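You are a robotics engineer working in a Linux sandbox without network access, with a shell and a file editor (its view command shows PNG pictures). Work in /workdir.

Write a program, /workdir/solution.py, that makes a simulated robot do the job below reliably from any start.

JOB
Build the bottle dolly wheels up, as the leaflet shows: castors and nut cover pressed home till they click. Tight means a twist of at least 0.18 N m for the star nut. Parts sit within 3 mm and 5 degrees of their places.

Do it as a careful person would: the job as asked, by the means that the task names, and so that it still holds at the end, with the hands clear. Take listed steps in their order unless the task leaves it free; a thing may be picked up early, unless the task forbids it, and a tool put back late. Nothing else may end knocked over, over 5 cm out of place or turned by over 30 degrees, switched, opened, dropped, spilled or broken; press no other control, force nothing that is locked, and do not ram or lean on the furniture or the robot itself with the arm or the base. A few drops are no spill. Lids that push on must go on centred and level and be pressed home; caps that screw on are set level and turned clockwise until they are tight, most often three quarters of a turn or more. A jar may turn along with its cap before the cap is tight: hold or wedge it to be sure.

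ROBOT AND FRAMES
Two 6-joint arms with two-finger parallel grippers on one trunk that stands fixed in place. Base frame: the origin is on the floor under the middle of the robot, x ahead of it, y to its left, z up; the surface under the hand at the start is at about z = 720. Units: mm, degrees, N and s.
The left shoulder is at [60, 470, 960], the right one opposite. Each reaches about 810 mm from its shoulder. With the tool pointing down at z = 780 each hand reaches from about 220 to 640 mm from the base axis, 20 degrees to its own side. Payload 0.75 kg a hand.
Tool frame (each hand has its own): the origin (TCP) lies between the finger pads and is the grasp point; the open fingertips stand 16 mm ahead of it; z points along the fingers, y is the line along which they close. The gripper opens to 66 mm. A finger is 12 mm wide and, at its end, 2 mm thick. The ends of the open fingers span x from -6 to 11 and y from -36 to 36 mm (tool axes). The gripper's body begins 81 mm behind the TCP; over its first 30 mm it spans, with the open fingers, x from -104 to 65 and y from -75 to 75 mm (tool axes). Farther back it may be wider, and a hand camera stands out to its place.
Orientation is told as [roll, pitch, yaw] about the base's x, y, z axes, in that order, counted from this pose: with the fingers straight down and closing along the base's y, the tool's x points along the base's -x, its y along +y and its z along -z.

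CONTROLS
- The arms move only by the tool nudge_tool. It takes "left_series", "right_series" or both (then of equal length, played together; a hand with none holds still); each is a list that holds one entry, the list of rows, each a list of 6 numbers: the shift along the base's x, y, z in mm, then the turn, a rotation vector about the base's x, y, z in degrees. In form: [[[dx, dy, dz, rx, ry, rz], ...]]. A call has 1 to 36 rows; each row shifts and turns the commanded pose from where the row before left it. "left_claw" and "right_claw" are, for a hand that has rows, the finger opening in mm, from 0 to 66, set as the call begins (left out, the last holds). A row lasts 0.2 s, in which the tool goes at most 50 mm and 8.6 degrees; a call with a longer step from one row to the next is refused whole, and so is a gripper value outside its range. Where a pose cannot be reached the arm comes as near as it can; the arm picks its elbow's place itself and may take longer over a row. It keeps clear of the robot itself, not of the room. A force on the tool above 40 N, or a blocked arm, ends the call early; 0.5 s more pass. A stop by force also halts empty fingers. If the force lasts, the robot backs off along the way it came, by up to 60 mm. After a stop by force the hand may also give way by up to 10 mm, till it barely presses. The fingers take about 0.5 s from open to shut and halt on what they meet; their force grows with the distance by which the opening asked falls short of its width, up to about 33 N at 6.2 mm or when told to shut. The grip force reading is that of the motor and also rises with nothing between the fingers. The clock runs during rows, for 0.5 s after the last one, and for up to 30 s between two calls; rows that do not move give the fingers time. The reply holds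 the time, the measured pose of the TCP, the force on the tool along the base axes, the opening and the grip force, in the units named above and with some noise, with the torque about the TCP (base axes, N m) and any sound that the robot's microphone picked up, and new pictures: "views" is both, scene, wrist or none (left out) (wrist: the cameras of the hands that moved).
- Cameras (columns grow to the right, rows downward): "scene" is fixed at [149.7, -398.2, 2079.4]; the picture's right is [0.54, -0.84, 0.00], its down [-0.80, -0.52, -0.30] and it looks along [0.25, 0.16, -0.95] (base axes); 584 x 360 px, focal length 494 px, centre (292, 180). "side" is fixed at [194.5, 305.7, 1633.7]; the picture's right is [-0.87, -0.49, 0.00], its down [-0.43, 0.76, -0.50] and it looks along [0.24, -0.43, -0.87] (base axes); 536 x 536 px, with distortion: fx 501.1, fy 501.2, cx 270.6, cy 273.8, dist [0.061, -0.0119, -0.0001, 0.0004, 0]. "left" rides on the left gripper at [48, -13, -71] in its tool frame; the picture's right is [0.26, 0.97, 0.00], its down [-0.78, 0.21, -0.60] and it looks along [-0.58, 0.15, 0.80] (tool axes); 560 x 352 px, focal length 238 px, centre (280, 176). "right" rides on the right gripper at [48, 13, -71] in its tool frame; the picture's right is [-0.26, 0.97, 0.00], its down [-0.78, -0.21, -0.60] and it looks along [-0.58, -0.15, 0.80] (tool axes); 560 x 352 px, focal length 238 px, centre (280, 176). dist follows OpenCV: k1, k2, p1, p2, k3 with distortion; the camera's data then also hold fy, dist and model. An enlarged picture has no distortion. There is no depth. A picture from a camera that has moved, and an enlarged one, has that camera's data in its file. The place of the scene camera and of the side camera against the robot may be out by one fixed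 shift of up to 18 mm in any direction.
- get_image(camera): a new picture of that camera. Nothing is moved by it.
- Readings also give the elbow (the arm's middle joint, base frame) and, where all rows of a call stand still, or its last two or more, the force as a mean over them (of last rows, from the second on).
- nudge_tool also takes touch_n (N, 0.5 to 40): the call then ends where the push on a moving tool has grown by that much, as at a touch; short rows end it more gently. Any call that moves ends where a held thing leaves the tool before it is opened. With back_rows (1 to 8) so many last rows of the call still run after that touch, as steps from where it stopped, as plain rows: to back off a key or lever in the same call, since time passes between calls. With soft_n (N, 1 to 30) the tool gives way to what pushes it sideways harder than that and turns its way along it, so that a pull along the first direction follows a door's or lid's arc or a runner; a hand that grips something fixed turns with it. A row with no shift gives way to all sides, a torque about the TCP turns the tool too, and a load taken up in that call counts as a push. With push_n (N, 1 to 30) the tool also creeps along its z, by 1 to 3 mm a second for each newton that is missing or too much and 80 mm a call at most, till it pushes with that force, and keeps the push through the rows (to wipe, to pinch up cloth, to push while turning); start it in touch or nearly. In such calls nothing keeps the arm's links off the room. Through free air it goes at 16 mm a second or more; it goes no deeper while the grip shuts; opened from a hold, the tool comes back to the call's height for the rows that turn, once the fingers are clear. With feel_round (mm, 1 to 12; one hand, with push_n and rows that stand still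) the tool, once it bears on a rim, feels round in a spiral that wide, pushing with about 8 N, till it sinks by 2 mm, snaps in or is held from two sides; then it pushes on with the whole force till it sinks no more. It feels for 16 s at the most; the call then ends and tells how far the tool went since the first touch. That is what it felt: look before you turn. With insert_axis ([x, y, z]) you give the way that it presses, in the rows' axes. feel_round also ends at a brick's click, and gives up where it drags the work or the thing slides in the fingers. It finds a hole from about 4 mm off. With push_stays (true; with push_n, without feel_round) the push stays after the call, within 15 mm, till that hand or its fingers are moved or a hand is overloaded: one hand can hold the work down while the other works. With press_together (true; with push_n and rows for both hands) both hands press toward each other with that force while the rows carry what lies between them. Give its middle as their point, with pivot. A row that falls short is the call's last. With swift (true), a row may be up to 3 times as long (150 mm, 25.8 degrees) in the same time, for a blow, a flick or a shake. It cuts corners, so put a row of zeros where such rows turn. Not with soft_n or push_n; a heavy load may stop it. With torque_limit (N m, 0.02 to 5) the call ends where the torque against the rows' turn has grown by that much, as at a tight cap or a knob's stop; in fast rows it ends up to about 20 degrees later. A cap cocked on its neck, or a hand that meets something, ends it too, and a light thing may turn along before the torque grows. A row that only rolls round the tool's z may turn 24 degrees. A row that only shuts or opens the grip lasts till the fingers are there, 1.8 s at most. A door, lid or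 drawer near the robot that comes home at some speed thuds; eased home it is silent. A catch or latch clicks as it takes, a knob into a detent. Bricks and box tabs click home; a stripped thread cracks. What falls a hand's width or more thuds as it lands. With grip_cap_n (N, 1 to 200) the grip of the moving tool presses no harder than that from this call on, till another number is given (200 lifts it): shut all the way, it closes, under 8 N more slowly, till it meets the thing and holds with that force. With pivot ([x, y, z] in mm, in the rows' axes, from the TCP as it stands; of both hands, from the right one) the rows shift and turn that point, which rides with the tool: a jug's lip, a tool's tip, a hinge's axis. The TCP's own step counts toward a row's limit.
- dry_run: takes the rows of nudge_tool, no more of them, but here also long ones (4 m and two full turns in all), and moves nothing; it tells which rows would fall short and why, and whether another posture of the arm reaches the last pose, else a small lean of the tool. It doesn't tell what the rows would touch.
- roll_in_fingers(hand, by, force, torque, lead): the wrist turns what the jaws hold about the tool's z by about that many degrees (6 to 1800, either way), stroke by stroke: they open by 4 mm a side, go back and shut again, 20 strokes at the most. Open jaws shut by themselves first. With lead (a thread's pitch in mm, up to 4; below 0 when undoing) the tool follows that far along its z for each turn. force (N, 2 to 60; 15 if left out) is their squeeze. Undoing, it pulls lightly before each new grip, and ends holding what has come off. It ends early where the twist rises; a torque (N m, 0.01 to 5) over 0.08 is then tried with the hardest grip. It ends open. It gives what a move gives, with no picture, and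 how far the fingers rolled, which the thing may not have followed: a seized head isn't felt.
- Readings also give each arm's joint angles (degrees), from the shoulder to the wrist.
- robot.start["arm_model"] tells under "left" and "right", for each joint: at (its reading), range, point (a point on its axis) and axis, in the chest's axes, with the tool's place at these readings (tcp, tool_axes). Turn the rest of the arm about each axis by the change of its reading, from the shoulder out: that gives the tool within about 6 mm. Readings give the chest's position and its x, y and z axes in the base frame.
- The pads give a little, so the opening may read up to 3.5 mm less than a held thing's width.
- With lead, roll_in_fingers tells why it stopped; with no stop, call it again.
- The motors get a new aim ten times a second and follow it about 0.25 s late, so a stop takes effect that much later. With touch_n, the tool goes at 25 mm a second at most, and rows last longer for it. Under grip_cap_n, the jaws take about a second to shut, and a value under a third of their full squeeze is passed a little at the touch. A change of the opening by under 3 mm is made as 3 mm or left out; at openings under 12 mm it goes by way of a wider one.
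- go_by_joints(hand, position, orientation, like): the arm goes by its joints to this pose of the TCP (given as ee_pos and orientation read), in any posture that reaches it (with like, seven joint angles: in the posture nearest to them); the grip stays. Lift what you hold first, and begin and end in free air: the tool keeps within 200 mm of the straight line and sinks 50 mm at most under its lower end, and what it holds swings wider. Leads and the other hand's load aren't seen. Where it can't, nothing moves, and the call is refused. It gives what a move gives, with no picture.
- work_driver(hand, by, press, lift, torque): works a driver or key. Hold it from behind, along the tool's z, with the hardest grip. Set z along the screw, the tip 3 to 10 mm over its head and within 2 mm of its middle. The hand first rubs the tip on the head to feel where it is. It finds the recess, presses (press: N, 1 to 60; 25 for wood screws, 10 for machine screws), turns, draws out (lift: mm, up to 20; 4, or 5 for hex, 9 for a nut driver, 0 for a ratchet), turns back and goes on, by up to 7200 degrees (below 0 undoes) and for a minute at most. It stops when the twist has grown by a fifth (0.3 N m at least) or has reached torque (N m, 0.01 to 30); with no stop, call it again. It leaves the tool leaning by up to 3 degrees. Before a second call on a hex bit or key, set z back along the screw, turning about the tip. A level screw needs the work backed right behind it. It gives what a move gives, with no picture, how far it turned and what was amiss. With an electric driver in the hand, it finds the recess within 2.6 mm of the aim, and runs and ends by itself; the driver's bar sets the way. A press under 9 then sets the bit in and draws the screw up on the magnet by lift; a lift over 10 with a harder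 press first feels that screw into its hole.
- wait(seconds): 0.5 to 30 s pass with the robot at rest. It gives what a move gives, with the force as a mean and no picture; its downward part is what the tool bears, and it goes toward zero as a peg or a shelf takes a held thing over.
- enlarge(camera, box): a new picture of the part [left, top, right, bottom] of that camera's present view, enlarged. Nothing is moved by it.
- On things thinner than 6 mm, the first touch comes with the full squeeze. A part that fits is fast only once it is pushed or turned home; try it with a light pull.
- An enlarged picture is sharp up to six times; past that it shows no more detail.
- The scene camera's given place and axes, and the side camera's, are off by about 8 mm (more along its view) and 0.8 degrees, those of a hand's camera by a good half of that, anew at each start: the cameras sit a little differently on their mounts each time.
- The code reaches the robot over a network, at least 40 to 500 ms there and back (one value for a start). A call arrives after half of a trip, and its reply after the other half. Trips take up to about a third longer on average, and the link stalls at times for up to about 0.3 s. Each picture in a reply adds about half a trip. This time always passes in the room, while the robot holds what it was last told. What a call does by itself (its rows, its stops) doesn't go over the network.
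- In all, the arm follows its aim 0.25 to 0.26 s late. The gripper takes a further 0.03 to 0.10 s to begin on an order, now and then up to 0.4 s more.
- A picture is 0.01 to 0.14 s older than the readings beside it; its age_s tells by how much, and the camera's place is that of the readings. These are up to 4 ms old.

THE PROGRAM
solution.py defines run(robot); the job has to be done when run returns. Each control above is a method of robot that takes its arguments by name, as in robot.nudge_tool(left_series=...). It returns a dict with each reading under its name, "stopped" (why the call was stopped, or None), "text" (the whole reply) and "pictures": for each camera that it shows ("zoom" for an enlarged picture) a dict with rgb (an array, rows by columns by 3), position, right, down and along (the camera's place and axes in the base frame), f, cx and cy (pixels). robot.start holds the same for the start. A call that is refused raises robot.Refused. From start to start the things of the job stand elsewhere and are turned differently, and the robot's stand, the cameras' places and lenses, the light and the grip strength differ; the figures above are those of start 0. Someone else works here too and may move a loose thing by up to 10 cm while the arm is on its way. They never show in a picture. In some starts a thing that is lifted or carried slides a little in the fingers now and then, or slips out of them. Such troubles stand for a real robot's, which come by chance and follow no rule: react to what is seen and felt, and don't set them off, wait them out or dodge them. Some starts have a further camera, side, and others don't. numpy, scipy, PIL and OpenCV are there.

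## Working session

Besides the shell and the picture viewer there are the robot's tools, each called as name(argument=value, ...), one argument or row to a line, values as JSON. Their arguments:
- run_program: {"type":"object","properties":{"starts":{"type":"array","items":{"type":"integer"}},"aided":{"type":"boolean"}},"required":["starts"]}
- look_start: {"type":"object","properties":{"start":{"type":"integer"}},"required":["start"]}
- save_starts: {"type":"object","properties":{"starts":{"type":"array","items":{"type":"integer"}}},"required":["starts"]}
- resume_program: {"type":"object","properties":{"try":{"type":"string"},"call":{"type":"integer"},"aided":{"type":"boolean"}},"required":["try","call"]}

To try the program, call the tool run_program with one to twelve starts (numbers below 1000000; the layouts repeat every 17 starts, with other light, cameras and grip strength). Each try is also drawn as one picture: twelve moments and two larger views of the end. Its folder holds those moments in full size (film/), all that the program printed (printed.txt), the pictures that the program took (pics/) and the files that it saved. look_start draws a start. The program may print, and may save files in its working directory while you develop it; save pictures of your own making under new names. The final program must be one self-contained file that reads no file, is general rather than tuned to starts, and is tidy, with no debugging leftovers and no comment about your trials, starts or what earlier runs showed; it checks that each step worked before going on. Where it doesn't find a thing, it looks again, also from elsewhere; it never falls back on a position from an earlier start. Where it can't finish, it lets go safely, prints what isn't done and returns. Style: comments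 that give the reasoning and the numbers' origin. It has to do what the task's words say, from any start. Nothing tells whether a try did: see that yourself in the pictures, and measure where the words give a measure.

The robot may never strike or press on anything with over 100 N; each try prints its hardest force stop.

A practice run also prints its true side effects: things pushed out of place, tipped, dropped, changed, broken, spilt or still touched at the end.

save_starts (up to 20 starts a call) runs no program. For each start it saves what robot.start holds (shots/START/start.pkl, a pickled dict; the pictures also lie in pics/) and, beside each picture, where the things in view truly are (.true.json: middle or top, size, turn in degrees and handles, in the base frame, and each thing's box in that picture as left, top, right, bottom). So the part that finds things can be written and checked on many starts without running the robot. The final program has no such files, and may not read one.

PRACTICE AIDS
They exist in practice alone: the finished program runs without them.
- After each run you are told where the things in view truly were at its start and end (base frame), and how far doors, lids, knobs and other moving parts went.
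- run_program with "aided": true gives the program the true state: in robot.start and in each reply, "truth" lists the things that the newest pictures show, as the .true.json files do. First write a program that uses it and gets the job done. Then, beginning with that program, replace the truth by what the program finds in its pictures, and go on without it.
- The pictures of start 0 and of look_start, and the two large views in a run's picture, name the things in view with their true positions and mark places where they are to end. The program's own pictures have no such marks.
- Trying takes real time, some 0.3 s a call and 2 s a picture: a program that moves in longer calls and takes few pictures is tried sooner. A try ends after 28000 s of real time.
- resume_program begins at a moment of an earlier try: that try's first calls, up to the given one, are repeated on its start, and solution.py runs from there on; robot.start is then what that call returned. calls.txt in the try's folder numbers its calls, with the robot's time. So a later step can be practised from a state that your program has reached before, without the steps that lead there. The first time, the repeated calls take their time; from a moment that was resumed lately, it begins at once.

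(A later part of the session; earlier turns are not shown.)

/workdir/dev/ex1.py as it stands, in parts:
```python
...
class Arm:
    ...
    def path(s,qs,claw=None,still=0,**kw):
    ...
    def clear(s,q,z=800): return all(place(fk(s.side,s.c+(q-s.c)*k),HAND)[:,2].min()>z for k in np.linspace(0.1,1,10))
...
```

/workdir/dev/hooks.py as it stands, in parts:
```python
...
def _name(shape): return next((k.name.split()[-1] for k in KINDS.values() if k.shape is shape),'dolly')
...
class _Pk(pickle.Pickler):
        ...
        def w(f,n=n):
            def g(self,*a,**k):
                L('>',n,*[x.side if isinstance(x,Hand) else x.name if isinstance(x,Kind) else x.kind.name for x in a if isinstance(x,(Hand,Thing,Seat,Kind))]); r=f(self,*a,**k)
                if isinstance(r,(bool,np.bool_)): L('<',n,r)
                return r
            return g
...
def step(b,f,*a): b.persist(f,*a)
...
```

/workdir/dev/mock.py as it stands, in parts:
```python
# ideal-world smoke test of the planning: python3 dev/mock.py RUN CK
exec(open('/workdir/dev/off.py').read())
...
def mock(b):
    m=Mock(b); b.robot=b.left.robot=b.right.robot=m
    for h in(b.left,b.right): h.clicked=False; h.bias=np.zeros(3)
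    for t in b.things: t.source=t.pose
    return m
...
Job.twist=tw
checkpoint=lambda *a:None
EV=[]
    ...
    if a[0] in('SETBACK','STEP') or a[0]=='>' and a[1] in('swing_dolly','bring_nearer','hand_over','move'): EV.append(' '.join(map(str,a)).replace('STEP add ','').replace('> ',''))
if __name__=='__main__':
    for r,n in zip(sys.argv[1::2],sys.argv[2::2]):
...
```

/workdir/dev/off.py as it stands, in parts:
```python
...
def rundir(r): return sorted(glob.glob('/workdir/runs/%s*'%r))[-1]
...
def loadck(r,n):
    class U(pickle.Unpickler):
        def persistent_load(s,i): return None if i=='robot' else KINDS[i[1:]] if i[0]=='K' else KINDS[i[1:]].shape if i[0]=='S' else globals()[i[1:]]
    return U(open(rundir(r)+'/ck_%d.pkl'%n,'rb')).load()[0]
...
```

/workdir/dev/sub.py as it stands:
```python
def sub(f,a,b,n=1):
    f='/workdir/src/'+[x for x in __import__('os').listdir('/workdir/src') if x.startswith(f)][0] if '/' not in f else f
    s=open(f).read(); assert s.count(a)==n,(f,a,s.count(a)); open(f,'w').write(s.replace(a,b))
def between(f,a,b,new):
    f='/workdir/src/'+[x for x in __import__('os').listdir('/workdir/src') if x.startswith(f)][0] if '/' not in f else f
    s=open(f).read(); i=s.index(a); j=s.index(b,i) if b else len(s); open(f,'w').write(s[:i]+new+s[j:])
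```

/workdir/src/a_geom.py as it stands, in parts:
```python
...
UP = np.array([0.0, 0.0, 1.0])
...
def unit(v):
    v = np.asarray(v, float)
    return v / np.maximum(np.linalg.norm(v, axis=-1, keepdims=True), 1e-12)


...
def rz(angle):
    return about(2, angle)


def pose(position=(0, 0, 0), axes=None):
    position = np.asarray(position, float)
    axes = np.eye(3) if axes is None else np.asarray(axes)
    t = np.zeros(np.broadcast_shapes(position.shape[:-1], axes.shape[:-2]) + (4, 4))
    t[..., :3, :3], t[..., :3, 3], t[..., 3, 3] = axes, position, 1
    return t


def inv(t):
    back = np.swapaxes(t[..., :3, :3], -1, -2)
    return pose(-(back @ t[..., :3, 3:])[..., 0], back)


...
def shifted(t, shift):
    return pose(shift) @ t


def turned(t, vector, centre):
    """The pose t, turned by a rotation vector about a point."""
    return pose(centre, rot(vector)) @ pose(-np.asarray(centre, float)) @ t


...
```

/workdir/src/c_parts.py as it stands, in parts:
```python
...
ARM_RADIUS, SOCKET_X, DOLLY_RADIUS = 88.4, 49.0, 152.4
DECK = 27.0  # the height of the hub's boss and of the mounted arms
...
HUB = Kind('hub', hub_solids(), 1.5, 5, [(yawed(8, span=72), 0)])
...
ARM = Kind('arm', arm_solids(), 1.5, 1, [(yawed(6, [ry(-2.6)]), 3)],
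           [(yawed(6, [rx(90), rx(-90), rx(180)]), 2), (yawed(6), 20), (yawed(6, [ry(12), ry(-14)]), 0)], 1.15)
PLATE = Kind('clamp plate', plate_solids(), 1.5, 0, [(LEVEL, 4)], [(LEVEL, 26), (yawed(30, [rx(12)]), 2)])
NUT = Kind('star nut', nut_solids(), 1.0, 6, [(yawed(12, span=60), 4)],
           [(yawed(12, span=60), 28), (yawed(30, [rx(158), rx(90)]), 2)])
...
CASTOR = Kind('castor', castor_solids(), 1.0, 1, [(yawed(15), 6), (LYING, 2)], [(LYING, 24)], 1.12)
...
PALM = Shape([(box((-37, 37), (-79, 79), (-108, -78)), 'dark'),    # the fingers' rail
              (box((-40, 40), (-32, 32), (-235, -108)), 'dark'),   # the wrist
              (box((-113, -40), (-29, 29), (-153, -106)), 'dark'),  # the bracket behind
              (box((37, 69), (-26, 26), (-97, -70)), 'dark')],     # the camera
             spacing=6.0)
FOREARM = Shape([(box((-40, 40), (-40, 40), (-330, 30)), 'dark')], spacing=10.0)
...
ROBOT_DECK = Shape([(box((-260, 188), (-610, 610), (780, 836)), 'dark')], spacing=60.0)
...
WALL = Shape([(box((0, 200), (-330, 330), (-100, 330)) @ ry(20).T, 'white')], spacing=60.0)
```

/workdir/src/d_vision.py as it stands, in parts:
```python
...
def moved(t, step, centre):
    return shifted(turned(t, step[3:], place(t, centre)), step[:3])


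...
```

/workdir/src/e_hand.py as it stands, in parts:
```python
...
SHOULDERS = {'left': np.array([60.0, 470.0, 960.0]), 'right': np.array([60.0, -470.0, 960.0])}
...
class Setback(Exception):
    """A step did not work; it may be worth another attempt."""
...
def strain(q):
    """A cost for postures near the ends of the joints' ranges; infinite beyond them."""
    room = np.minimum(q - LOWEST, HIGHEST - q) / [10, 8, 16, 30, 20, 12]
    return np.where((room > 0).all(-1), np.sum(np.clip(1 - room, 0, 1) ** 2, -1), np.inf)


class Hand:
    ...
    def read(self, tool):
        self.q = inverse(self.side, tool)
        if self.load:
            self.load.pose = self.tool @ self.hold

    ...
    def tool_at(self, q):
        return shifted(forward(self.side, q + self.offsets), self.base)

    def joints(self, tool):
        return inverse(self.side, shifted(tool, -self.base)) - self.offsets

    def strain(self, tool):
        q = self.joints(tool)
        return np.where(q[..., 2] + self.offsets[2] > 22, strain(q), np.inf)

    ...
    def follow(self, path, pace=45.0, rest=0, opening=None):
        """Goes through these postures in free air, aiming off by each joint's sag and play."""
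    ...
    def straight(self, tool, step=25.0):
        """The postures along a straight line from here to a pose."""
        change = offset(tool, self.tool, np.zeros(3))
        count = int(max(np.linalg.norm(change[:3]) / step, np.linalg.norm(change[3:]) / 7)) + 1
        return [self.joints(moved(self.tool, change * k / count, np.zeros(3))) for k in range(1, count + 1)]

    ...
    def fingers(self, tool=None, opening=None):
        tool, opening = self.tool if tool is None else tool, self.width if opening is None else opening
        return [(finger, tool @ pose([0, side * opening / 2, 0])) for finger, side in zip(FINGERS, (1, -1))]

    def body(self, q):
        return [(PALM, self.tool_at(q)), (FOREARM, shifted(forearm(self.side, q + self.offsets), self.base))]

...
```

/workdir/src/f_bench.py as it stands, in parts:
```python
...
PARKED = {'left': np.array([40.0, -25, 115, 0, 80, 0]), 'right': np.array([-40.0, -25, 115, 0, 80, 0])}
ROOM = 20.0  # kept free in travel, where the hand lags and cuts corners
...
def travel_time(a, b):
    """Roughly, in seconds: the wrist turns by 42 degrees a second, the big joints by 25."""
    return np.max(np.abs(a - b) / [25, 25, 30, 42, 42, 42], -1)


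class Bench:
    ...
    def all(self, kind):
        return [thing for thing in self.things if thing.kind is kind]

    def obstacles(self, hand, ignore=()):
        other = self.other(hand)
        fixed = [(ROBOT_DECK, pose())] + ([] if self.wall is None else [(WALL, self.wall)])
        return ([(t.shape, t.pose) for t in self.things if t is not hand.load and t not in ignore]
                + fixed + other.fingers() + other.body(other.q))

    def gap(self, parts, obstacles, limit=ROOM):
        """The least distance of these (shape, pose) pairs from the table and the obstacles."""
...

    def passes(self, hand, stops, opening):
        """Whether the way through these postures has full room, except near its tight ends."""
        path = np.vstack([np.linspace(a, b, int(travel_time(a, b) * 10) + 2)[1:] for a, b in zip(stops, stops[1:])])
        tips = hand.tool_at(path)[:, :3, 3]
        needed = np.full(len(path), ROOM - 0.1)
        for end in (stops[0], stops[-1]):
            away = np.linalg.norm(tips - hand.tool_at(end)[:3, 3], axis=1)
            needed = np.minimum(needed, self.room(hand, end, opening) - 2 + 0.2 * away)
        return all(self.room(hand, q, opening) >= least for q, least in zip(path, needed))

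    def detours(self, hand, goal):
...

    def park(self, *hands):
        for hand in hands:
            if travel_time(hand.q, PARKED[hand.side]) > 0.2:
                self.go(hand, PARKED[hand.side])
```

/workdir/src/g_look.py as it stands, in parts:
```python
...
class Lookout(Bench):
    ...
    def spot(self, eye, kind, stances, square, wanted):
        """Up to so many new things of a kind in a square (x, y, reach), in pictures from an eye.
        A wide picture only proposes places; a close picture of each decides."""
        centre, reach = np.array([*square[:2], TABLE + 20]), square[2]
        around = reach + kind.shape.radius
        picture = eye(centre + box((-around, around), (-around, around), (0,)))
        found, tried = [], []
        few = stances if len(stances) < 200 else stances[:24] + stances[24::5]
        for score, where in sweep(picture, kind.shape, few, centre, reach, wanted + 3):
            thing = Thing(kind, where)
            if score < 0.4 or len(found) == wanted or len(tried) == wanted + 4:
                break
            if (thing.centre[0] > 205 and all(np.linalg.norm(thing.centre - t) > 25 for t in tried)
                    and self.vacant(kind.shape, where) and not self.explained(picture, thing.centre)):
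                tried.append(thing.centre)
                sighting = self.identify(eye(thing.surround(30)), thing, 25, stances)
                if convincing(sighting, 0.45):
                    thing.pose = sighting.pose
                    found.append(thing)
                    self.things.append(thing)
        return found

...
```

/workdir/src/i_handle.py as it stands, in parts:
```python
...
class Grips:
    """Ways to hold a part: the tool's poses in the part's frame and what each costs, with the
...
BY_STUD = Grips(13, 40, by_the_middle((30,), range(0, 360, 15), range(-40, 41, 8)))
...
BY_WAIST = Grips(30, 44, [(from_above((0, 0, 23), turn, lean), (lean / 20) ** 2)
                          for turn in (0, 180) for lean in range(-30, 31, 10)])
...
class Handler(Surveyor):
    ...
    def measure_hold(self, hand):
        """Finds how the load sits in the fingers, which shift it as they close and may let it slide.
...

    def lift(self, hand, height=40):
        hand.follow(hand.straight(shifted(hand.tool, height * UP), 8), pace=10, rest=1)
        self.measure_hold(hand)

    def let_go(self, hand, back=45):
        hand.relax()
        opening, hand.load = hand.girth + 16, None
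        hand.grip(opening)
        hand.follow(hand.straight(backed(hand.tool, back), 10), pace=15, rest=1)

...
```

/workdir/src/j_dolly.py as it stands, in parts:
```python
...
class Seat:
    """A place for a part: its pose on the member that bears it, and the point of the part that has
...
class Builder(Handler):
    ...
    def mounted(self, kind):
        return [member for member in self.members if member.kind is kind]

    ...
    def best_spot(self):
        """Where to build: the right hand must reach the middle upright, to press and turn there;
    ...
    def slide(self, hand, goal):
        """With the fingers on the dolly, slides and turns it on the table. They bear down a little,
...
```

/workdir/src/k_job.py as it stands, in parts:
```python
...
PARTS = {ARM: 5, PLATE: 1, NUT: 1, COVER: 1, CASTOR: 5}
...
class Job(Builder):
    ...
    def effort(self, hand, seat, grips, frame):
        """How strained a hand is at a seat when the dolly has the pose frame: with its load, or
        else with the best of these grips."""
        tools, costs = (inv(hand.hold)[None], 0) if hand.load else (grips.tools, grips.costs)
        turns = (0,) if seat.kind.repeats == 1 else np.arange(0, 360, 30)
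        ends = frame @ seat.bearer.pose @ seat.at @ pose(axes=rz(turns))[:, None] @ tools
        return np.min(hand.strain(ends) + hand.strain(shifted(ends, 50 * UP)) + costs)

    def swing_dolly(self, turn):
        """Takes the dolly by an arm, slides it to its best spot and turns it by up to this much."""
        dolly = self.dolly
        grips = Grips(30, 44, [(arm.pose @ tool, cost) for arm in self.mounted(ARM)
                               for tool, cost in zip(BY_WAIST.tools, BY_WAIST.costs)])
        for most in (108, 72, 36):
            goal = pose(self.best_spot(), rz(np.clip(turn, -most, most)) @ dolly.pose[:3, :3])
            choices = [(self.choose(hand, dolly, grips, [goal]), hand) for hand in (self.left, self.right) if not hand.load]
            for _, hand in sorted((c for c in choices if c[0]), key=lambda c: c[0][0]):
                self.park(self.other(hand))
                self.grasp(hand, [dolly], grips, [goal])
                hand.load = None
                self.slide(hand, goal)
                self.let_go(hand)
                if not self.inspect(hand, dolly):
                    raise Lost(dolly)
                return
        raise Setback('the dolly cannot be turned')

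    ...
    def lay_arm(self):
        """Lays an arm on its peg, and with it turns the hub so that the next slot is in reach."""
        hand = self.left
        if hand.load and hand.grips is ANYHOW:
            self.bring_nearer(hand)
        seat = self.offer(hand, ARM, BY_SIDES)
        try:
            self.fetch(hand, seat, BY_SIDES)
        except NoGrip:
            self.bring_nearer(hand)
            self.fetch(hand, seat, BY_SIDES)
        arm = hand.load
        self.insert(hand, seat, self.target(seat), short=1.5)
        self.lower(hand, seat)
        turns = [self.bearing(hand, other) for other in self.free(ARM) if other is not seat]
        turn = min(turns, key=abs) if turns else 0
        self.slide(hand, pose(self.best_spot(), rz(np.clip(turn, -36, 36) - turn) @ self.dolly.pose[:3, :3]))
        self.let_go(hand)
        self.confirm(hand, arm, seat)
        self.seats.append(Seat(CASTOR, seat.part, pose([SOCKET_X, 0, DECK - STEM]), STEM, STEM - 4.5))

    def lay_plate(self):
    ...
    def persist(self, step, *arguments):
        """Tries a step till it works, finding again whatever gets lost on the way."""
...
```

run_program(
  starts=[35,46,47,48,49,50],
  aided=true,
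)

```text
start 35: the program ran to its end; ended at 155 s after 105 calls; force stops 0; side effects: none; picture: runs/040_start35/film.png
truly, at the start (base frame, mm): dolly hub middle [400.0, -39.0, 745.0], turned 170.0 degrees; dolly arm middle [264.0, 284.0, 736.0], turned -105.0 degrees; dolly arm middle [318.0, 270.0, 736.0], turned -105.0 degrees; dolly arm middle [372.0, 255.0, 736.0], turned -105.0 degrees; dolly arm middle [426.0, 240.0, 736.0], turned -105.0 degrees; dolly arm middle [480.0, 226.0, 736.0], turned -105.0 degrees; clamp plate middle [254.0, -341.0, 731.0], turned -93.0 degrees; star nut middle [248.0, -438.0, 734.0], turned -86.0 degrees; nut cover middle [318.0, -434.0, 729.0], turned -86.0 degrees; castor middle [524.0, -253.0, 736.0], turned 48.0 degrees; castor middle [392.0, -369.0, 755.0], turned 4.0 degrees; castor middle [396.0, -431.0, 755.0], turned 4.0 degrees; castor middle [343.0, -324.0, 738.0], turned -170.0 degrees; castor middle [464.0, -395.0, 755.0], turned 4.0 degrees; fifth castor wheel middle [471.0, -395.0, 778.0], turned to -0.0 degrees (shut 0.0, open 360.0); second castor wheel middle [399.0, -368.0, 778.0], turned to -0.0 degrees (shut 0.0, open 360.0)
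truly, at the end (base frame, mm): dolly hub middle [364.0, -40.0, 745.0], turned 170.0 degrees; dolly arm middle [264.0, 284.0, 736.0], turned -105.0 degrees; dolly arm middle [318.0, 270.0, 736.0], turned -105.0 degrees; dolly arm middle [372.0, 255.0, 736.0], turned -105.0 degrees; dolly arm middle [426.0, 240.0, 736.0], turned -105.0 degrees; dolly arm middle [480.0, 226.0, 736.0], turned -105.0 degrees; clamp plate middle [254.0, -341.0, 731.0], turned -93.0 degrees; star nut middle [248.0, -438.0, 734.0], turned -86.0 degrees; nut cover middle [318.0, -434.0, 729.0], turned -86.0 degrees; castor middle [524.0, -253.0, 736.0], turned 48.0 degrees; castor middle [392.0, -369.0, 755.0], turned 4.0 degrees; castor middle [396.0, -431.0, 755.0], turned 4.0 degrees; castor middle [343.0, -324.0, 738.0], turned -170.0 degrees; castor middle [464.0, -395.0, 755.0], turned 4.0 degrees; third castor wheel middle [403.0, -430.0, 778.0], turned to -0.0 degrees (shut 0.0, open 360.0); cabinet top panel middle [284.0, -865.0, 740.0], turned -94.0 degrees
truly, parts that move: fifth castor wheel turns from 0 (shut) to 360 (open) degrees: -0 at the start, -0 to -0 on the way, -0 at the end; second castor wheel turns from 0 (shut) to 360 (open) degrees: -0 at the start, -0 to -0 on the way, -0 at the end; third castor wheel turns from 0 (shut) to 360 (open) degrees: -0 at the start, -0 to -0 on the way, -0 at the end; first castor wheel turns from 0 (shut) to 360 (open) degrees: 2.8 at the start, 2.8 to 2.8 on the way, 2.8 at the end; fourth castor wheel turns from 0 (shut) to 360 (open) degrees: 0 at the start, 0 to 0 on the way, 0 at the end

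start 46: the program ran to its end; ended at 164 s after 105 calls; force stops 0; side effects: none; picture: runs/040_start46/film.png
truly, at the start (base frame, mm): dolly hub middle [290.0, -71.0, 745.0], turned -131.0 degrees; dolly arm middle [229.0, 232.0, 736.0], turned -106.0 degrees; dolly arm middle [282.0, 217.0, 736.0], turned -106.0 degrees; dolly arm middle [336.0, 201.0, 736.0], turned -106.0 degrees; dolly arm middle [390.0, 185.0, 736.0], turned -106.0 degrees; dolly arm middle [444.0, 170.0, 736.0], turned -106.0 degrees; clamp plate middle [234.0, -345.0, 731.0], turned -3.0 degrees; star nut middle [195.0, -455.0, 734.0], turned -90.0 degrees; nut cover middle [271.0, -430.0, 729.0], turned -60.0 degrees; castor middle [343.0, -333.0, 755.0], turned 0.0 degrees; castor middle [477.0, -456.0, 737.0], turned 157.0 degrees; castor middle [343.0, -457.0, 755.0], turned 0.0 degrees; castor middle [451.0, -307.0, 745.0], turned -50.0 degrees; castor middle [413.0, -426.0, 755.0], turned 0.0 degrees; third castor wheel middle [350.0, -457.0, 778.0], turned to -0.0 degrees (shut 0.0, open 360.0); fifth castor wheel middle [420.0, -426.0, 778.0], turned to -0.0 degrees (shut 0.0, open 360.0)
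truly, at the end (base frame, mm): dolly hub middle [368.0, -104.0, 745.0], turned -146.0 degrees; dolly arm middle [229.0, 232.0, 736.0], turned -106.0 degrees; dolly arm middle [282.0, 217.0, 736.0], turned -106.0 degrees; dolly arm middle [336.0, 201.0, 736.0], turned -106.0 degrees; dolly arm middle [390.0, 185.0, 736.0], turned -106.0 degrees; dolly arm middle [444.0, 170.0, 736.0], turned -106.0 degrees; clamp plate middle [234.0, -345.0, 731.0], turned -3.0 degrees; star nut middle [195.0, -455.0, 734.0], turned -90.0 degrees; nut cover middle [271.0, -430.0, 729.0], turned -60.0 degrees; castor middle [343.0, -333.0, 755.0], turned 0.0 degrees; castor middle [477.0, -456.0, 737.0], turned 157.0 degrees; castor middle [343.0, -457.0, 755.0], turned 0.0 degrees; castor middle [451.0, -307.0, 745.0], turned -50.0 degrees; castor middle [413.0, -426.0, 755.0], turned 0.0 degrees; third castor wheel middle [350.0, -457.0, 778.0], turned to -0.0 degrees (shut 0.0, open 360.0); fifth castor wheel middle [420.0, -426.0, 778.0], turned to -0.0 degrees (shut 0.0, open 360.0)
truly, parts that move: third castor wheel turns from 0 (shut) to 360 (open) degrees: -0 at the start, -0 to -0 on the way, -0 at the end; fifth castor wheel turns from 0 (shut) to 360 (open) degrees: -0 at the start, -0 to -0 on the way, -0 at the end; first castor wheel turns from 0 (shut) to 360 (open) degrees: -0 at the start, -0 to -0 on the way, -0 at the end; fourth castor wheel turns from 0 (shut) to 360 (open) degrees: -5.3 at the start, -5.3 to -5.3 on the way, -5.3 at the end

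start 47: the program ran to its end; ended at 149 s after 100 calls; force stops 0; side effects: none; picture: runs/040_start47/film.png
truly, at the start (base frame, mm): dolly hub middle [432.0, -49.0, 745.0], turned 16.0 degrees; dolly arm middle [334.0, 228.0, 736.0], turned -82.0 degrees; dolly arm middle [389.0, 236.0, 736.0], turned -82.0 degrees; dolly arm middle [445.0, 245.0, 736.0], turned -82.0 degrees; dolly arm middle [500.0, 253.0, 736.0], turned -82.0 degrees; dolly arm middle [555.0, 261.0, 736.0], turned -82.0 degrees; clamp plate middle [327.0, -295.0, 731.0], turned -96.0 degrees; star nut middle [281.0, -391.0, 734.0], turned -96.0 degrees; nut cover middle [376.0, -421.0, 729.0], turned -105.0 degrees; castor middle [441.0, -286.0, 755.0], turned -6.0 degrees; castor middle [541.0, -206.0, 734.0], turned -155.0 degrees; castor middle [428.0, -409.0, 755.0], turned -6.0 degrees; castor middle [579.0, -327.0, 734.0], turned 33.0 degrees; castor middle [625.0, -407.0, 735.0], turned 80.0 degrees; third castor wheel middle [435.0, -410.0, 778.0], turned to -0.0 degrees (shut 0.0, open 360.0); first castor wheel middle [448.0, -287.0, 778.0], turned to -0.0 degrees (shut 0.0, open 360.0)
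truly, at the end (base frame, mm): dolly hub middle [381.0, -45.0, 745.0], turned 16.0 degrees; dolly arm middle [334.0, 228.0, 736.0], turned -82.0 degrees; dolly arm middle [389.0, 236.0, 736.0], turned -82.0 degrees; dolly arm middle [445.0, 245.0, 736.0], turned -82.0 degrees; dolly arm middle [500.0, 253.0, 736.0], turned -82.0 degrees; dolly arm middle [555.0, 261.0, 736.0], turned -82.0 degrees; clamp plate middle [327.0, -295.0, 731.0], turned -96.0 degrees; star nut middle [281.0, -391.0, 734.0], turned -96.0 degrees; nut cover middle [376.0, -421.0, 729.0], turned -105.0 degrees; castor middle [441.0, -286.0, 755.0], turned -6.0 degrees; castor middle [541.0, -206.0, 734.0], turned -155.0 degrees; castor middle [428.0, -409.0, 755.0], turned -6.0 degrees; castor middle [579.0, -327.0, 734.0], turned 33.0 degrees; castor middle [625.0, -407.0, 735.0], turned 80.0 degrees; cabinet top panel middle [334.0, -865.0, 740.0], turned -94.0 degrees; third castor wheel middle [435.0, -410.0, 778.0], turned to -0.0 degrees (shut 0.0, open 360.0)
truly, parts that move: third castor wheel turns from 0 (shut) to 360 (open) degrees: -0 at the start, -0 to -0 on the way, -0 at the end; first castor wheel turns from 0 (shut) to 360 (open) degrees: -0 at the start, -0 to -0 on the way, -0 at the end; second castor wheel turns from 0 (shut) to 360 (open) degrees: 0 at the start, 0 to 0 on the way, 0 at the end

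start 48: the program ran to its end; ended at 158 s after 104 calls; force stops 0; side effects: none; picture: runs/040_start48/film.png
truly, at the start (base frame, mm): dolly hub middle [434.0, 57.0, 745.0], turned 112.0 degrees; dolly arm middle [340.0, 331.0, 736.0], turned -95.0 degrees; dolly arm middle [395.0, 326.0, 736.0], turned -95.0 degrees; dolly arm middle [451.0, 321.0, 736.0], turned -95.0 degrees; dolly arm middle [507.0, 316.0, 736.0], turned -95.0 degrees; dolly arm middle [563.0, 311.0, 736.0], turned -95.0 degrees; clamp plate middle [379.0, -236.0, 731.0], turned -91.0 degrees; star nut middle [343.0, -336.0, 734.0], turned -91.0 degrees; nut cover middle [430.0, -352.0, 729.0], turned 141.0 degrees; castor middle [492.0, -216.0, 755.0], turned -1.0 degrees; castor middle [491.0, -278.0, 755.0], turned -1.0 degrees; castor middle [490.0, -340.0, 755.0], turned -1.0 degrees; castor middle [562.0, -248.0, 755.0], turned -1.0 degrees; castor middle [561.0, -310.0, 755.0], turned -1.0 degrees; first castor wheel middle [500.0, -216.0, 778.0], turned to 0.0 degrees (shut 0.0, open 360.0); second castor wheel middle [499.0, -278.0, 778.0], turned to 0.0 degrees (shut 0.0, open 360.0)
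truly, at the end (base frame, mm): dolly hub middle [396.0, -3.0, 745.0], turned 143.0 degrees; dolly arm middle [340.0, 331.0, 736.0], turned -95.0 degrees; dolly arm middle [395.0, 326.0, 736.0], turned -95.0 degrees; dolly arm middle [451.0, 321.0, 736.0], turned -95.0 degrees; dolly arm middle [507.0, 316.0, 736.0], turned -95.0 degrees; dolly arm middle [563.0, 311.0, 736.0], turned -95.0 degrees; clamp plate middle [379.0, -236.0, 731.0], turned -91.0 degrees; star nut middle [343.0, -336.0, 734.0], turned -91.0 degrees; nut cover middle [430.0, -352.0, 729.0], turned 141.0 degrees; castor middle [492.0, -216.0, 755.0], turned -1.0 degrees; castor middle [491.0, -278.0, 755.0], turned -1.0 degrees; castor middle [490.0, -340.0, 755.0], turned -1.0 degrees; castor middle [562.0, -248.0, 755.0], turned -1.0 degrees; castor middle [561.0, -310.0, 755.0], turned -1.0 degrees; cabinet top panel middle [384.0, -815.0, 740.0], turned -94.0 degrees
truly, parts that move: first castor wheel turns from 0 (shut) to 360 (open) degrees: 0 at the start, 0 to 0 on the way, 0 at the end; second castor wheel turns from 0 (shut) to 360 (open) degrees: 0 at the start, 0 to 0 on the way, 0 at the end; fourth castor wheel turns from 0 (shut) to 360 (open) degrees: 0 at the start, 0 to 0 on the way, 0 at the end; right pink door pivot pin slides from 0 (shut) to 8 (open) mm: -0 at the start, -0 to -0 on the way, -0 at the end

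start 49: the program ran to its end; ended at 150 s after 104 calls; force stops 0; side effects: none; picture: runs/040_start49/film.png
truly, at the start (base frame, mm): dolly hub middle [389.0, -139.0, 745.0], turned -81.0 degrees; dolly arm middle [339.0, 114.0, 736.0], turned -76.0 degrees; dolly arm middle [394.0, 127.0, 736.0], turned -76.0 degrees; dolly arm middle [448.0, 141.0, 736.0], turned -76.0 degrees; dolly arm middle [503.0, 154.0, 736.0], turned -76.0 degrees; dolly arm middle [557.0, 167.0, 736.0], turned -76.0 degrees; clamp plate middle [376.0, -374.0, 731.0], turned -98.0 degrees; star nut middle [328.0, -468.0, 734.0], turned -98.0 degrees; nut cover middle [396.0, -491.0, 729.0], turned -99.0 degrees; castor middle [490.0, -367.0, 755.0], turned -8.0 degrees; castor middle [482.0, -428.0, 755.0], turned -8.0 degrees; castor middle [474.0, -490.0, 755.0], turned -8.0 degrees; castor middle [556.0, -407.0, 755.0], turned -8.0 degrees; castor middle [599.0, -528.0, 742.0], turned -85.0 degrees; second castor wheel middle [489.0, -429.0, 778.0], turned to 0.0 degrees (shut 0.0, open 360.0); first castor wheel middle [498.0, -368.0, 778.0], turned to 0.0 degrees (shut 0.0, open 360.0)
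truly, at the end (base frame, mm): dolly hub middle [412.0, -141.0, 745.0], turned -81.0 degrees; dolly arm middle [339.0, 114.0, 736.0], turned -76.0 degrees; dolly arm middle [394.0, 127.0, 736.0], turned -76.0 degrees; dolly arm middle [448.0, 141.0, 736.0], turned -76.0 degrees; dolly arm middle [503.0, 154.0, 736.0], turned -76.0 degrees; dolly arm middle [557.0, 167.0, 736.0], turned -76.0 degrees; clamp plate middle [376.0, -374.0, 731.0], turned -98.0 degrees; star nut middle [328.0, -468.0, 734.0], turned -98.0 degrees; nut cover middle [396.0, -491.0, 729.0], turned -99.0 degrees; castor middle [490.0, -367.0, 755.0], turned -8.0 degrees; castor middle [482.0, -428.0, 755.0], turned -8.0 degrees; castor middle [474.0, -490.0, 755.0], turned -8.0 degrees; castor middle [556.0, -407.0, 755.0], turned -8.0 degrees; castor middle [599.0, -528.0, 742.0], turned -85.0 degrees; third castor wheel middle [481.0, -491.0, 778.0], turned to -0.0 degrees (shut 0.0, open 360.0); second castor wheel middle [489.0, -429.0, 778.0], turned to 0.0 degrees (shut 0.0, open 360.0)
truly, parts that move: second castor wheel turns from 0 (shut) to 360 (open) degrees: 0 at the start, 0 to 0 on the way, 0 at the end; first castor wheel turns from 0 (shut) to 360 (open) degrees: 0 at the start, 0 to 0 on the way, 0 at the end; third castor wheel turns from 0 (shut) to 360 (open) degrees: -0 at the start, -0 to -0 on the way, -0 at the end; fourth castor wheel turns from 0 (shut) to 360 (open) degrees: 0 at the start, 0 to 0 on the way, 0 at the end

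start 50: the program ran to its end; ended at 155 s after 103 calls; force stops 0; side effects: none; picture: runs/040_start50/film.png
truly, at the start (base frame, mm): dolly hub middle [559.0, -48.0, 745.0], turned 155.0 degrees; dolly arm middle [388.0, 227.0, 736.0], turned -91.0 degrees; dolly arm middle [444.0, 226.0, 736.0], turned -91.0 degrees; dolly arm middle [500.0, 225.0, 736.0], turned -91.0 degrees; dolly arm middle [556.0, 223.0, 736.0], turned -91.0 degrees; dolly arm middle [612.0, 222.0, 736.0], turned -91.0 degrees; clamp plate middle [453.0, -313.0, 731.0], turned 94.0 degrees; star nut middle [395.0, -423.0, 734.0], turned -90.0 degrees; nut cover middle [495.0, -416.0, 729.0], turned 82.0 degrees; castor middle [368.0, -361.0, 739.0], turned -20.0 degrees; castor middle [542.0, -362.0, 755.0], turned 0.0 degrees; castor middle [542.0, -424.0, 755.0], turned 0.0 degrees; castor middle [674.0, -306.0, 740.0], turned -59.0 degrees; castor middle [612.0, -393.0, 755.0], turned 0.0 degrees; first castor wheel middle [367.0, -384.0, 739.0], turned to 1.3 degrees (shut 0.0, open 360.0); second castor wheel middle [549.0, -362.0, 778.0], turned to -0.0 degrees (shut 0.0, open 360.0)
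truly, at the end (base frame, mm): dolly hub middle [467.0, -75.0, 745.0], turned -160.0 degrees; dolly arm middle [388.0, 227.0, 736.0], turned -91.0 degrees; dolly arm middle [444.0, 226.0, 736.0], turned -91.0 degrees; dolly arm middle [500.0, 225.0, 736.0], turned -91.0 degrees; dolly arm middle [556.0, 223.0, 736.0], turned -91.0 degrees; dolly arm middle [612.0, 222.0, 736.0], turned -91.0 degrees; clamp plate middle [453.0, -313.0, 731.0], turned 94.0 degrees; star nut middle [395.0, -423.0, 734.0], turned -90.0 degrees; nut cover middle [495.0, -416.0, 729.0], turned 82.0 degrees; castor middle [368.0, -361.0, 739.0], turned -20.0 degrees; castor middle [542.0, -362.0, 755.0], turned 0.0 degrees; castor middle [542.0, -424.0, 755.0], turned 0.0 degrees; castor middle [674.0, -306.0, 740.0], turned -59.0 degrees; castor middle [612.0, -393.0, 755.0], turned 0.0 degrees; first castor wheel middle [367.0, -384.0, 739.0], turned to 1.3 degrees (shut 0.0, open 360.0); cabinet top panel middle [434.0, -865.0, 740.0], turned -94.0 degrees
truly, parts that move: first castor wheel turns from 0 (shut) to 360 (open) degrees: 1.3 at the start, 1.3 to 1.3 on the way, 1.3 at the end; second castor wheel turns from 0 (shut) to 360 (open) degrees: -0 at the start, -0 to -0 on the way, -0 at the end; fourth castor wheel turns from 0 (shut) to 360 (open) degrees: -14.8 at the start, -14.8 to -14.8 on the way, -14.8 at the end
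```

```bash
cd /workdir && sed -i 's/thing.centre\[0\] > 205/thing.centre[0] > 180/' src/g_look.py && python3 - <<'EOF'
s=open('dev/mock.py').read()
s=s[:s.index("if __name__=='__main__':")]+'''def world(lay):
    d=rundir(('040' if lay in(1,12,13,14,15,16) else '039')+'_start%d'%(34+lay))
    n=max(int(f.split('_')[-1][:-4]) for f in glob.glob(d+'/ck_*.pkl'))
    b=loadck(os.path.basename(d),n); b.left.calibrated=b.right.calibrated=True
    return b,mock(b)
def play(b): [b.persist(b.add,kind,k+1) for kind,count in PARTS.items() for k in range(count)]
def short(ev):
    out=[]
    for e in ev:
        e=re.sub(r' \\d+s cpu \\d+s','',e).replace('SETBACK the ','!').replace(' hand finds no grip on the',' nogrip').replace('castor ','c').replace('arm ','a').replace('clamp plate 1','P').replace('star nut 1','N').replace('nut cover 1','C').replace('hand_over right','HO').replace('swing_dolly','sw').replace('bring_nearer left','BN')
        if not(e.startswith('!') and e in out[-3:]): out.append(e)
    return ' '.join(out)[:400]
if __name__=='__main__' and not globals().get('LIB'):
    for lay in map(int,sys.argv[1:]):
        b,m=world(lay); EV.clear(); t0=time.time(); err=''
        try: play(b)
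        except Exception as e: err='FAIL '+repr(e)+' '+'>'.join(f.name for f in traceback.extract_tb(e.__traceback__) if f.name not in('g','_persist','persist','add','play','<module>','_enter'))
        print(lay,m.n,'calls %.0fs:'%(time.time()-t0),short(EV),err,flush=True)
'''
s=s.replace("checkpoint=lambda","""def _persist1(self,step,*a):
    for k in range(3):
        try: return step(*a)
        except Setback:
            if k==2: raise
_pe=_persist1
checkpoint=lambda""")
open('dev/mock.py','w').write(s)
EOF
cat > dev/mockall.sh <<'EOF'
#!/bin/bash
cd /workdir; echo ${@:-0 1 2 3 4 5 6 7 8 9 10 11 12 13 14 15 16} | tr ' ' '\n' | OMP_NUM_THREADS=1 OPENBLAS_NUM_THREADS=1 xargs -P2 -n1 python3 dev/mock.py 2>&1 | sort -n
EOF
chmod +x dev/mockall.sh; time dev/mockall.sh
```

```text
0 271 calls 21s: a1 a2 a3 a4 !left nogrip arm BN move left a5 P N C c1 c2 c3 HO c4 sw HO c5 
1 266 calls 27s: a1 a2 a3 a4 a5 P N C c1 c2 c3 HO c4 move right sw HO c5 
2 266 calls 46s: a1 a2 a3 a4 a5 P N C c1 c2 c3 HO c4 move right sw HO c5 
3 286 calls 32s: a1 a2 a3 a4 a5 P N C c1 HO c2 HO c3 sw HO c4 sw HO c5 
4 279 calls 30s: a1 a2 a3 a4 a5 P N C c1 c2 HO c3 sw HO c4 sw HO c5 
5 265 calls 26s: a1 a2 a3 a4 a5 P N C c1 c2 sw c3 sw c4 move right HO c5 
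6 279 calls 42s: a1 a2 a3 a4 !left nogrip arm BN move left a5 P N C c1 c2 c3 HO c4 move right sw HO c5 
7 263 calls 23s: a1 a2 a3 a4 a5 P N C c1 c2 sw c3 sw c4 sw HO c5 
8 254 calls 21s: a1 a2 a3 a4 a5 P N C c1 c2 sw c3 sw c4 sw c5 
9 277 calls 30s: a1 a2 !left nogrip arm BN move left a3 !left nogrip arm BN move left a4 a5 P N C c1 c2 c3 sw c4 sw HO c5 
10 15 calls 2s: a1 sw !dolly cannot be turned sw sw FAIL Setback('the dolly cannot be turned') _persist1>lay_arm>offer>swing_dolly
11 269 calls 23s: a1 a2 a3 a4 !left nogrip arm BN move left a5 P N C c1 c2 c3 sw c4 move right HO c5 
12 95 calls 7s: a1 a2 a3 a4 !left nogrip arm BN move left a5 !right hand has no free way FAIL Setback('the right hand has no free way') _persist1>lay_plate>insert>take_aim>go
13 275 calls 23s: a1 a2 a3 a4 a5 P N C c1 c2 HO c3 sw HO c4 sw HO c5 
14 253 calls 20s: a1 a2 a3 a4 a5 P N C c1 c2 sw c3 sw c4 sw c5 
15 15 calls 3s: a1 sw !dolly cannot be turned sw sw FAIL Setback('the dolly cannot be turned') _persist1>lay_arm>offer>swing_dolly
16 279 calls 28s: a1 a2 a3 a4 !left nogrip arm BN move left a5 P N C c1 c2 c3 HO c4 move right sw HO c5 
real	3m41.524s
user	6m46.780s
sys	0m3.242s
```

```bash
cd /workdir && cat > dev/t20.py <<'EOF'
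LIB=1; exec(open('/workdir/dev/mock.py').read())
def why(b,hand,q,opening):
    tool=hand.tool_at(q); parts=dict(zip(('f1','f2','palm','fore'),hand.fingers(tool,opening)+hand.body(q)))
    if hand.load: parts['load']=(hand.load.shape,tool@hand.hold)
    names={id(ROBOT_DECK):'deck',id(WALL):'wall',id(PALM):'opalm',id(FOREARM):'ofore'}
    r=[(b.gap([p],[o]) ,n,names.get(id(o[0])) or _name(o[0])) for n,p in parts.items() for o in b.obstacles(hand)]
    r+=[(b.gap([p],[])-.01,n,'floor') for n,p in parts.items()]
    g,n,o=min(r); return '%.0f %s-%s'%(g,n,o)
_go=Bench.go
def go(self,hand,goal,rest=0,opening=None):
    try: return _go(self,hand,goal,rest,opening)
    except Setback:
        print('from',hand.q,hand.tool[:3,3],why(self,hand,hand.q,opening),'to',goal,hand.tool_at(goal)[:3,3],why(self,hand,goal,opening))
        for stops in self.detours(hand,goal):
            S=[hand.q,*stops,goal]; path=np.vstack([np.linspace(a,b,6)[1:] for a,b in zip(S,S[1:])])
            print('  ',len(stops),' | '.join(w for w in (why(self,hand,q,opening) for q in path) if not w.startswith('20')))
        raise SystemExit
Bench.go=go
if sys.argv[1].isdigit(): b,m=world(int(sys.argv[1]))
else:
    b=loadck(sys.argv[1][1:],int(sys.argv[2])); m=mock(b)
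    b.seats=[Seat(ARM,b.hub,pose(axes=rz(72*k))@pose([ARM_RADIUS,0,0]),21.4,17.2,point=(-46.2,0,5.2)) for k in range(5)]+[Seat(PLATE,b.hub,pose(DECK*UP),24,19.8),Seat(NUT,b.hub,pose((DECK+15)*UP),9,10,slack=1.7)]
play(b)
EOF
python3 dev/t20.py 12 2>&1 | cut -c1-220 & python3 dev/t20.py r025_start3 104 2>&1 | cut -c1-220; wait
```

```text
from [ 31.68  14.37 136.38   3.19  47.73  12.33] [ 241.51 -341.14  786.53] 12 load-deck to [56.18 29.62 97.36 -2.56 71.91  2.92] [ 272.46 -154.65  823.44] 20 f1-floor
   0 16 load-deck
   1 6 load-deck | 0 load-deck | -1 load-deck | -2 load-deck | -2 load-deck | 16 load-deck
   1 17 load-deck
   2 6 load-deck | 0 load-deck | -1 load-deck | -2 load-deck | -2 load-deck | 16 load-deck
   1 -1 load-deck | -0 load-deck | -0 load-deck | -1 load-deck | -2 load-deck | 16 load-deck
   1 18 load-deck
   2 -1 load-deck | -0 load-deck | -0 load-deck | -1 load-deck | -2 load-deck | 16 load-deck
   1 2 load-deck | 4 load-deck | 5 load-deck
   1 
   2 2 load-deck | 4 load-deck | 5 load-deck
   1 7 load-deck | 12 load-deck
   1 
   2 7 load-deck | 12 load-deck
   3 0 load-deck | 2 load-deck | 2 load-deck | 7 load-deck
from [-70.38  40.02  76.64   2.2   64.14 104.58] [229.31  -2.38 819.9 ] 15 load-deck to [-72.43  52.73  53.28   2.2   74.79 102.53] [229.15 -61.89 814.91] 15 load-deck
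   0 16 load-deck | 16 load-deck | 16 load-deck | 16 load-deck | 15 load-deck
   1 15 load-deck | 15 load-deck | 15 load-deck | 16 load-deck | 17 load-deck | 16 load-deck | 16 load-deck | 16 load-deck | 16 load-deck | 15 load-deck
   1 16 load-deck | 17 load-deck | 17 load-deck | 16 load-deck | 16 load-deck | 15 load-deck | 15 load-deck | 15 load-deck | 15 load-deck | 15 load-deck
   2 15 load-deck | 15 load-deck | 15 load-deck | 16 load-deck | 17 load-deck | 17 load-deck | 17 load-deck | 17 load-deck | 17 load-deck | 16 load-deck | 15 load-deck | 15 load-deck | 15 load-deck | 15 load-deck | 15 lo
   1 15 load-deck | 16 load-deck | 17 load-deck | 16 load-deck | 15 load-deck
   1 17 load-deck | 17 load-deck | 19 load-deck | 15 load-deck | 15 load-deck | 15 load-deck
   2 15 load-deck | 16 load-deck | 19 load-deck | 15 load-deck | 15 load-deck | 15 load-deck
   1 17 load-deck | 16 load-deck | 15 load-deck
   1 18 load-deck | 16 load-deck | 15 load-deck
   2 17 load-deck | 16 load-deck | 15 load-deck
   1 15 load-deck
   1 18 load-deck | 18 load-deck | 15 load-deck
   2 18 load-deck | 15 load-deck
   3 16 load-deck | 18 load-deck | 16 load-deck | 15 load-deck
```

```bash
cd /workdir && python3 - <<'EOF'
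exec(open('/workdir/dev/sub.py').read())
between('f_',"    def passes(","    def park(","""    def passes(self, hand, stops, opening, room):
        \"\"\"Whether the way through these postures has so much room, except near its tight ends.\"\"\"
        path = np.vstack([np.linspace(a, b, int(travel_time(a, b) * 10) + 2)[1:] for a, b in zip(stops, stops[1:])])
        tips = hand.tool_at(path)[:, :3, 3]
        needed = np.full(len(path), room - 0.1)
        for end in (stops[0], stops[-1]):
            away = np.linalg.norm(tips - hand.tool_at(end)[:3, 3], axis=1)
            needed = np.minimum(needed, self.room(hand, end, opening) - 2 + away * room / 100)
        return all(self.room(hand, q, opening) >= least for q, least in zip(path, needed))

    def detours(self, hand, goal):
        def raised(q, height, ahead=0):
            tool = hand.tool_at(q)
            inward = unit((SHOULDERS[hand.side] - tool[:3, 3]) * [1, 1, 0])
            ways = [shifted(tool, height * (UP + share * inward) + [ahead, 0, 0]) for share in (0, 0.3, 0.7)]
            return [hand.joints(way) for way in ways if np.isfinite(hand.strain(way))][:1]

        yield []
        for height, ahead in ((30, 0), (70, 0), (30, 40), (130, 0), (90, 70), (200, 0)):
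            up, down = raised(hand.q, height, ahead), raised(goal, height, ahead)
            yield from (up, down, up + down)
        yield raised(hand.q, 100) + [PARKED[hand.side]] + raised(goal, 100)

    def go(self, hand, goal, rest=0, opening=None):
        \"\"\"Takes a hand to a posture by the shortest way that is free; slowly, if it is tight.\"\"\"
        widest = max(hand.width, opening or 0)
        for room, pace in ((ROOM, 45), (ROOM / 3, 15)):
            for stops in self.detours(hand, goal):
                if self.passes(hand, [hand.q, *stops, goal], widest, room):
                    return hand.follow([*stops, goal], pace, rest, opening)
        raise Setback(f'the {hand.side} hand has no free way')

""")
between('i_',"    def lift(","    def let_go(","""    def lift(self, hand, height=40):
        \"\"\"Lifts the load straight up, and then if need be out from under the robot's deck.\"\"\"
        start = hand.tool
        ends = [hand.joints(shifted(start, (ahead, 0, height))) for ahead in (0, 20, 40)]
        deck = [self.gap([(hand.load.shape, hand.tool_at(q) @ hand.hold)], [(ROBOT_DECK, pose())], 12) for q in ends]
        hand.follow(hand.straight(shifted(start, min(height, 24) * UP), 8) + [ends[np.argmax(deck)]], pace=10, rest=1)
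        self.measure_hold(hand)

""")
sub('k_',"""        return np.min(hand.strain(ends) + hand.strain(shifted(ends, 50 * UP)) + costs)
""","""        cramped = np.maximum(260 - ends[..., 0, 3], 0) / 8  # by the robot's deck
        return np.min(hand.strain(ends) + hand.strain(shifted(ends, 50 * UP)) + cramped + costs)
""")
sub('k_',"""        \"\"\"Takes the dolly by an arm, slides it to its best spot and turns it by up to this much.\"\"\"
        dolly = self.dolly
        grips = Grips(30, 44, [(arm.pose @ tool, cost) for arm in self.mounted(ARM)
                               for tool, cost in zip(BY_WAIST.tools, BY_WAIST.costs)])
        for most in (108, 72, 36):
""","""        \"\"\"Slides the dolly to its best spot and turns it by up to this much. It is taken by an arm
        or, if none is in reach, by the stud, which may slip in the fingers.\"\"\"
        dolly = self.dolly
        by_arm = Grips(30, 44, [(arm.pose @ tool, cost) for arm in self.mounted(ARM)
                                for tool, cost in zip(BY_WAIST.tools, BY_WAIST.costs)])
        for grips, most in [(by_arm, 108), (by_arm, 72), (BY_STUD, 108), (by_arm, 36)]:
            if grips is BY_STUD and self.mounted(PLATE):
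                continue
""")
sub('k_',"""        turn = min(turns, key=abs) if turns else 0
        self.slide(hand, pose(self.best_spot(), rz(np.clip(turn, -36, 36) - turn) @ self.dolly.pose[:3, :3]))
""","""        turn = min(turns, key=abs) if turns else 0
        spot, grip = self.best_spot(), inv(self.dolly.pose) @ hand.tool
        goals = [pose(spot, rz(np.clip(turn, -rest, rest) - turn) @ self.dolly.pose[:3, :3]) for rest in range(36, 110, 6)]
        for goal in [goal for goal in goals if hand.strain(goal @ grip) < 1.5][:1]:
            self.slide(hand, goal)
""")
s=open('dev/mock.py').read()
s=s.replace("def world(lay):\n","def world(lay):\n    seed,lay=divmod(lay,100)\n").replace("    return b,mock(b)","""    if seed:
        g=np.random.default_rng(seed*100+lay); W=turned(pose([*g.uniform(-10,10,2),0]),[0,0,g.uniform(-1.5,1.5)],[400,0,0]); b.wall=W@b.wall
        for t in b.things:
            t.pose=W@t.pose
            if t.kind is CASTOR and t.tilt>30: t.pose=moved(t.pose,np.r_[g.uniform(-2,2,2),0,0,0,g.uniform(-4,4)],t.shape.centre)
            if t.kind is HUB: t.pose=t.pose@pose(axes=rz(g.uniform(0,72)))
    return b,mock(b)""")
open('dev/mock.py','w').write(s)
EOF
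time dev/mockall.sh 10 15 12 110 115 112 103 106 108 101 102 116
```

```text
10 349 calls 29s: a1 sw a2 sw a3 sw !left nogrip arm BN move left a4 sw !left nogrip arm BN move left a5 P N C c1 c2 HO c3 sw HO c4 sw HO c5 
12 106 calls 7s: a1 a2 a3 a4 !left nogrip arm BN move left a5 P !right nogrip star nut FAIL NoGrip('the right hand finds no grip on the star nut') _persist1>screw_nut>fetch>grasp
15 304 calls 23s: a1 sw a2 sw a3 sw a4 sw !left nogrip arm BN move left a5 P N C c1 c2 c3 c4 sw HO c5 
101 276 calls 26s: a1 a2 a3 a4 a5 P N C c1 c2 sw c3 HO c4 move right sw HO c5 
102 289 calls 45s: a1 a2 a3 a4 !left nogrip arm BN move left a5 P N C c1 c2 sw c3 HO c4 move right sw HO c5 
103 307 calls 30s: a1 a2 a3 a4 a5 P N C c1 HO c2 sw HO c3 sw HO c4 sw sw HO c5 
106 277 calls 36s: a1 a2 sw a3 a4 a5 P N C c1 c2 c3 HO c4 move right sw HO c5 
108 254 calls 18s: a1 a2 a3 a4 a5 P N C c1 sw c2 c3 sw c4 sw c5 
110 360 calls 28s: a1 sw a2 sw a3 sw !left nogrip arm BN move left a4 sw !left nogrip arm BN move left a5 P N C c1 c2 sw HO c3 sw HO c4 sw HO c5 
112 76 calls 8s: a1 a2 sw a3 a4 !left nogrip arm BN move left BN move left !left nogrip arm BN move left FAIL NoGrip('the left hand finds no grip on the arm') _persist1>lay_arm>bring_nearer>move>grasp
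115 639 calls 25s: a1 sw a2 sw a3 sw !left nogrip arm BN move left a4 sw !left nogrip arm BN move left a5 P N C c1 c2 c3 sw c4 sw HO !cwould not go onto its seat sw sw sw sw sw SETBACK no seat for the cis in reach sw sw sw sw sw SETBACK no seat for the cis in reach FAIL Setback('no seat for the castor is in reach') _persist1>fit_castor>offer
116 289 calls 27s: a1 a2 sw a3 a4 !left nogrip arm BN move left a5 P N C c1 c2 c3 HO c4 move right sw HO c5 
real	2m37.465s
user	5m7.034s
sys	0m2.238s
```

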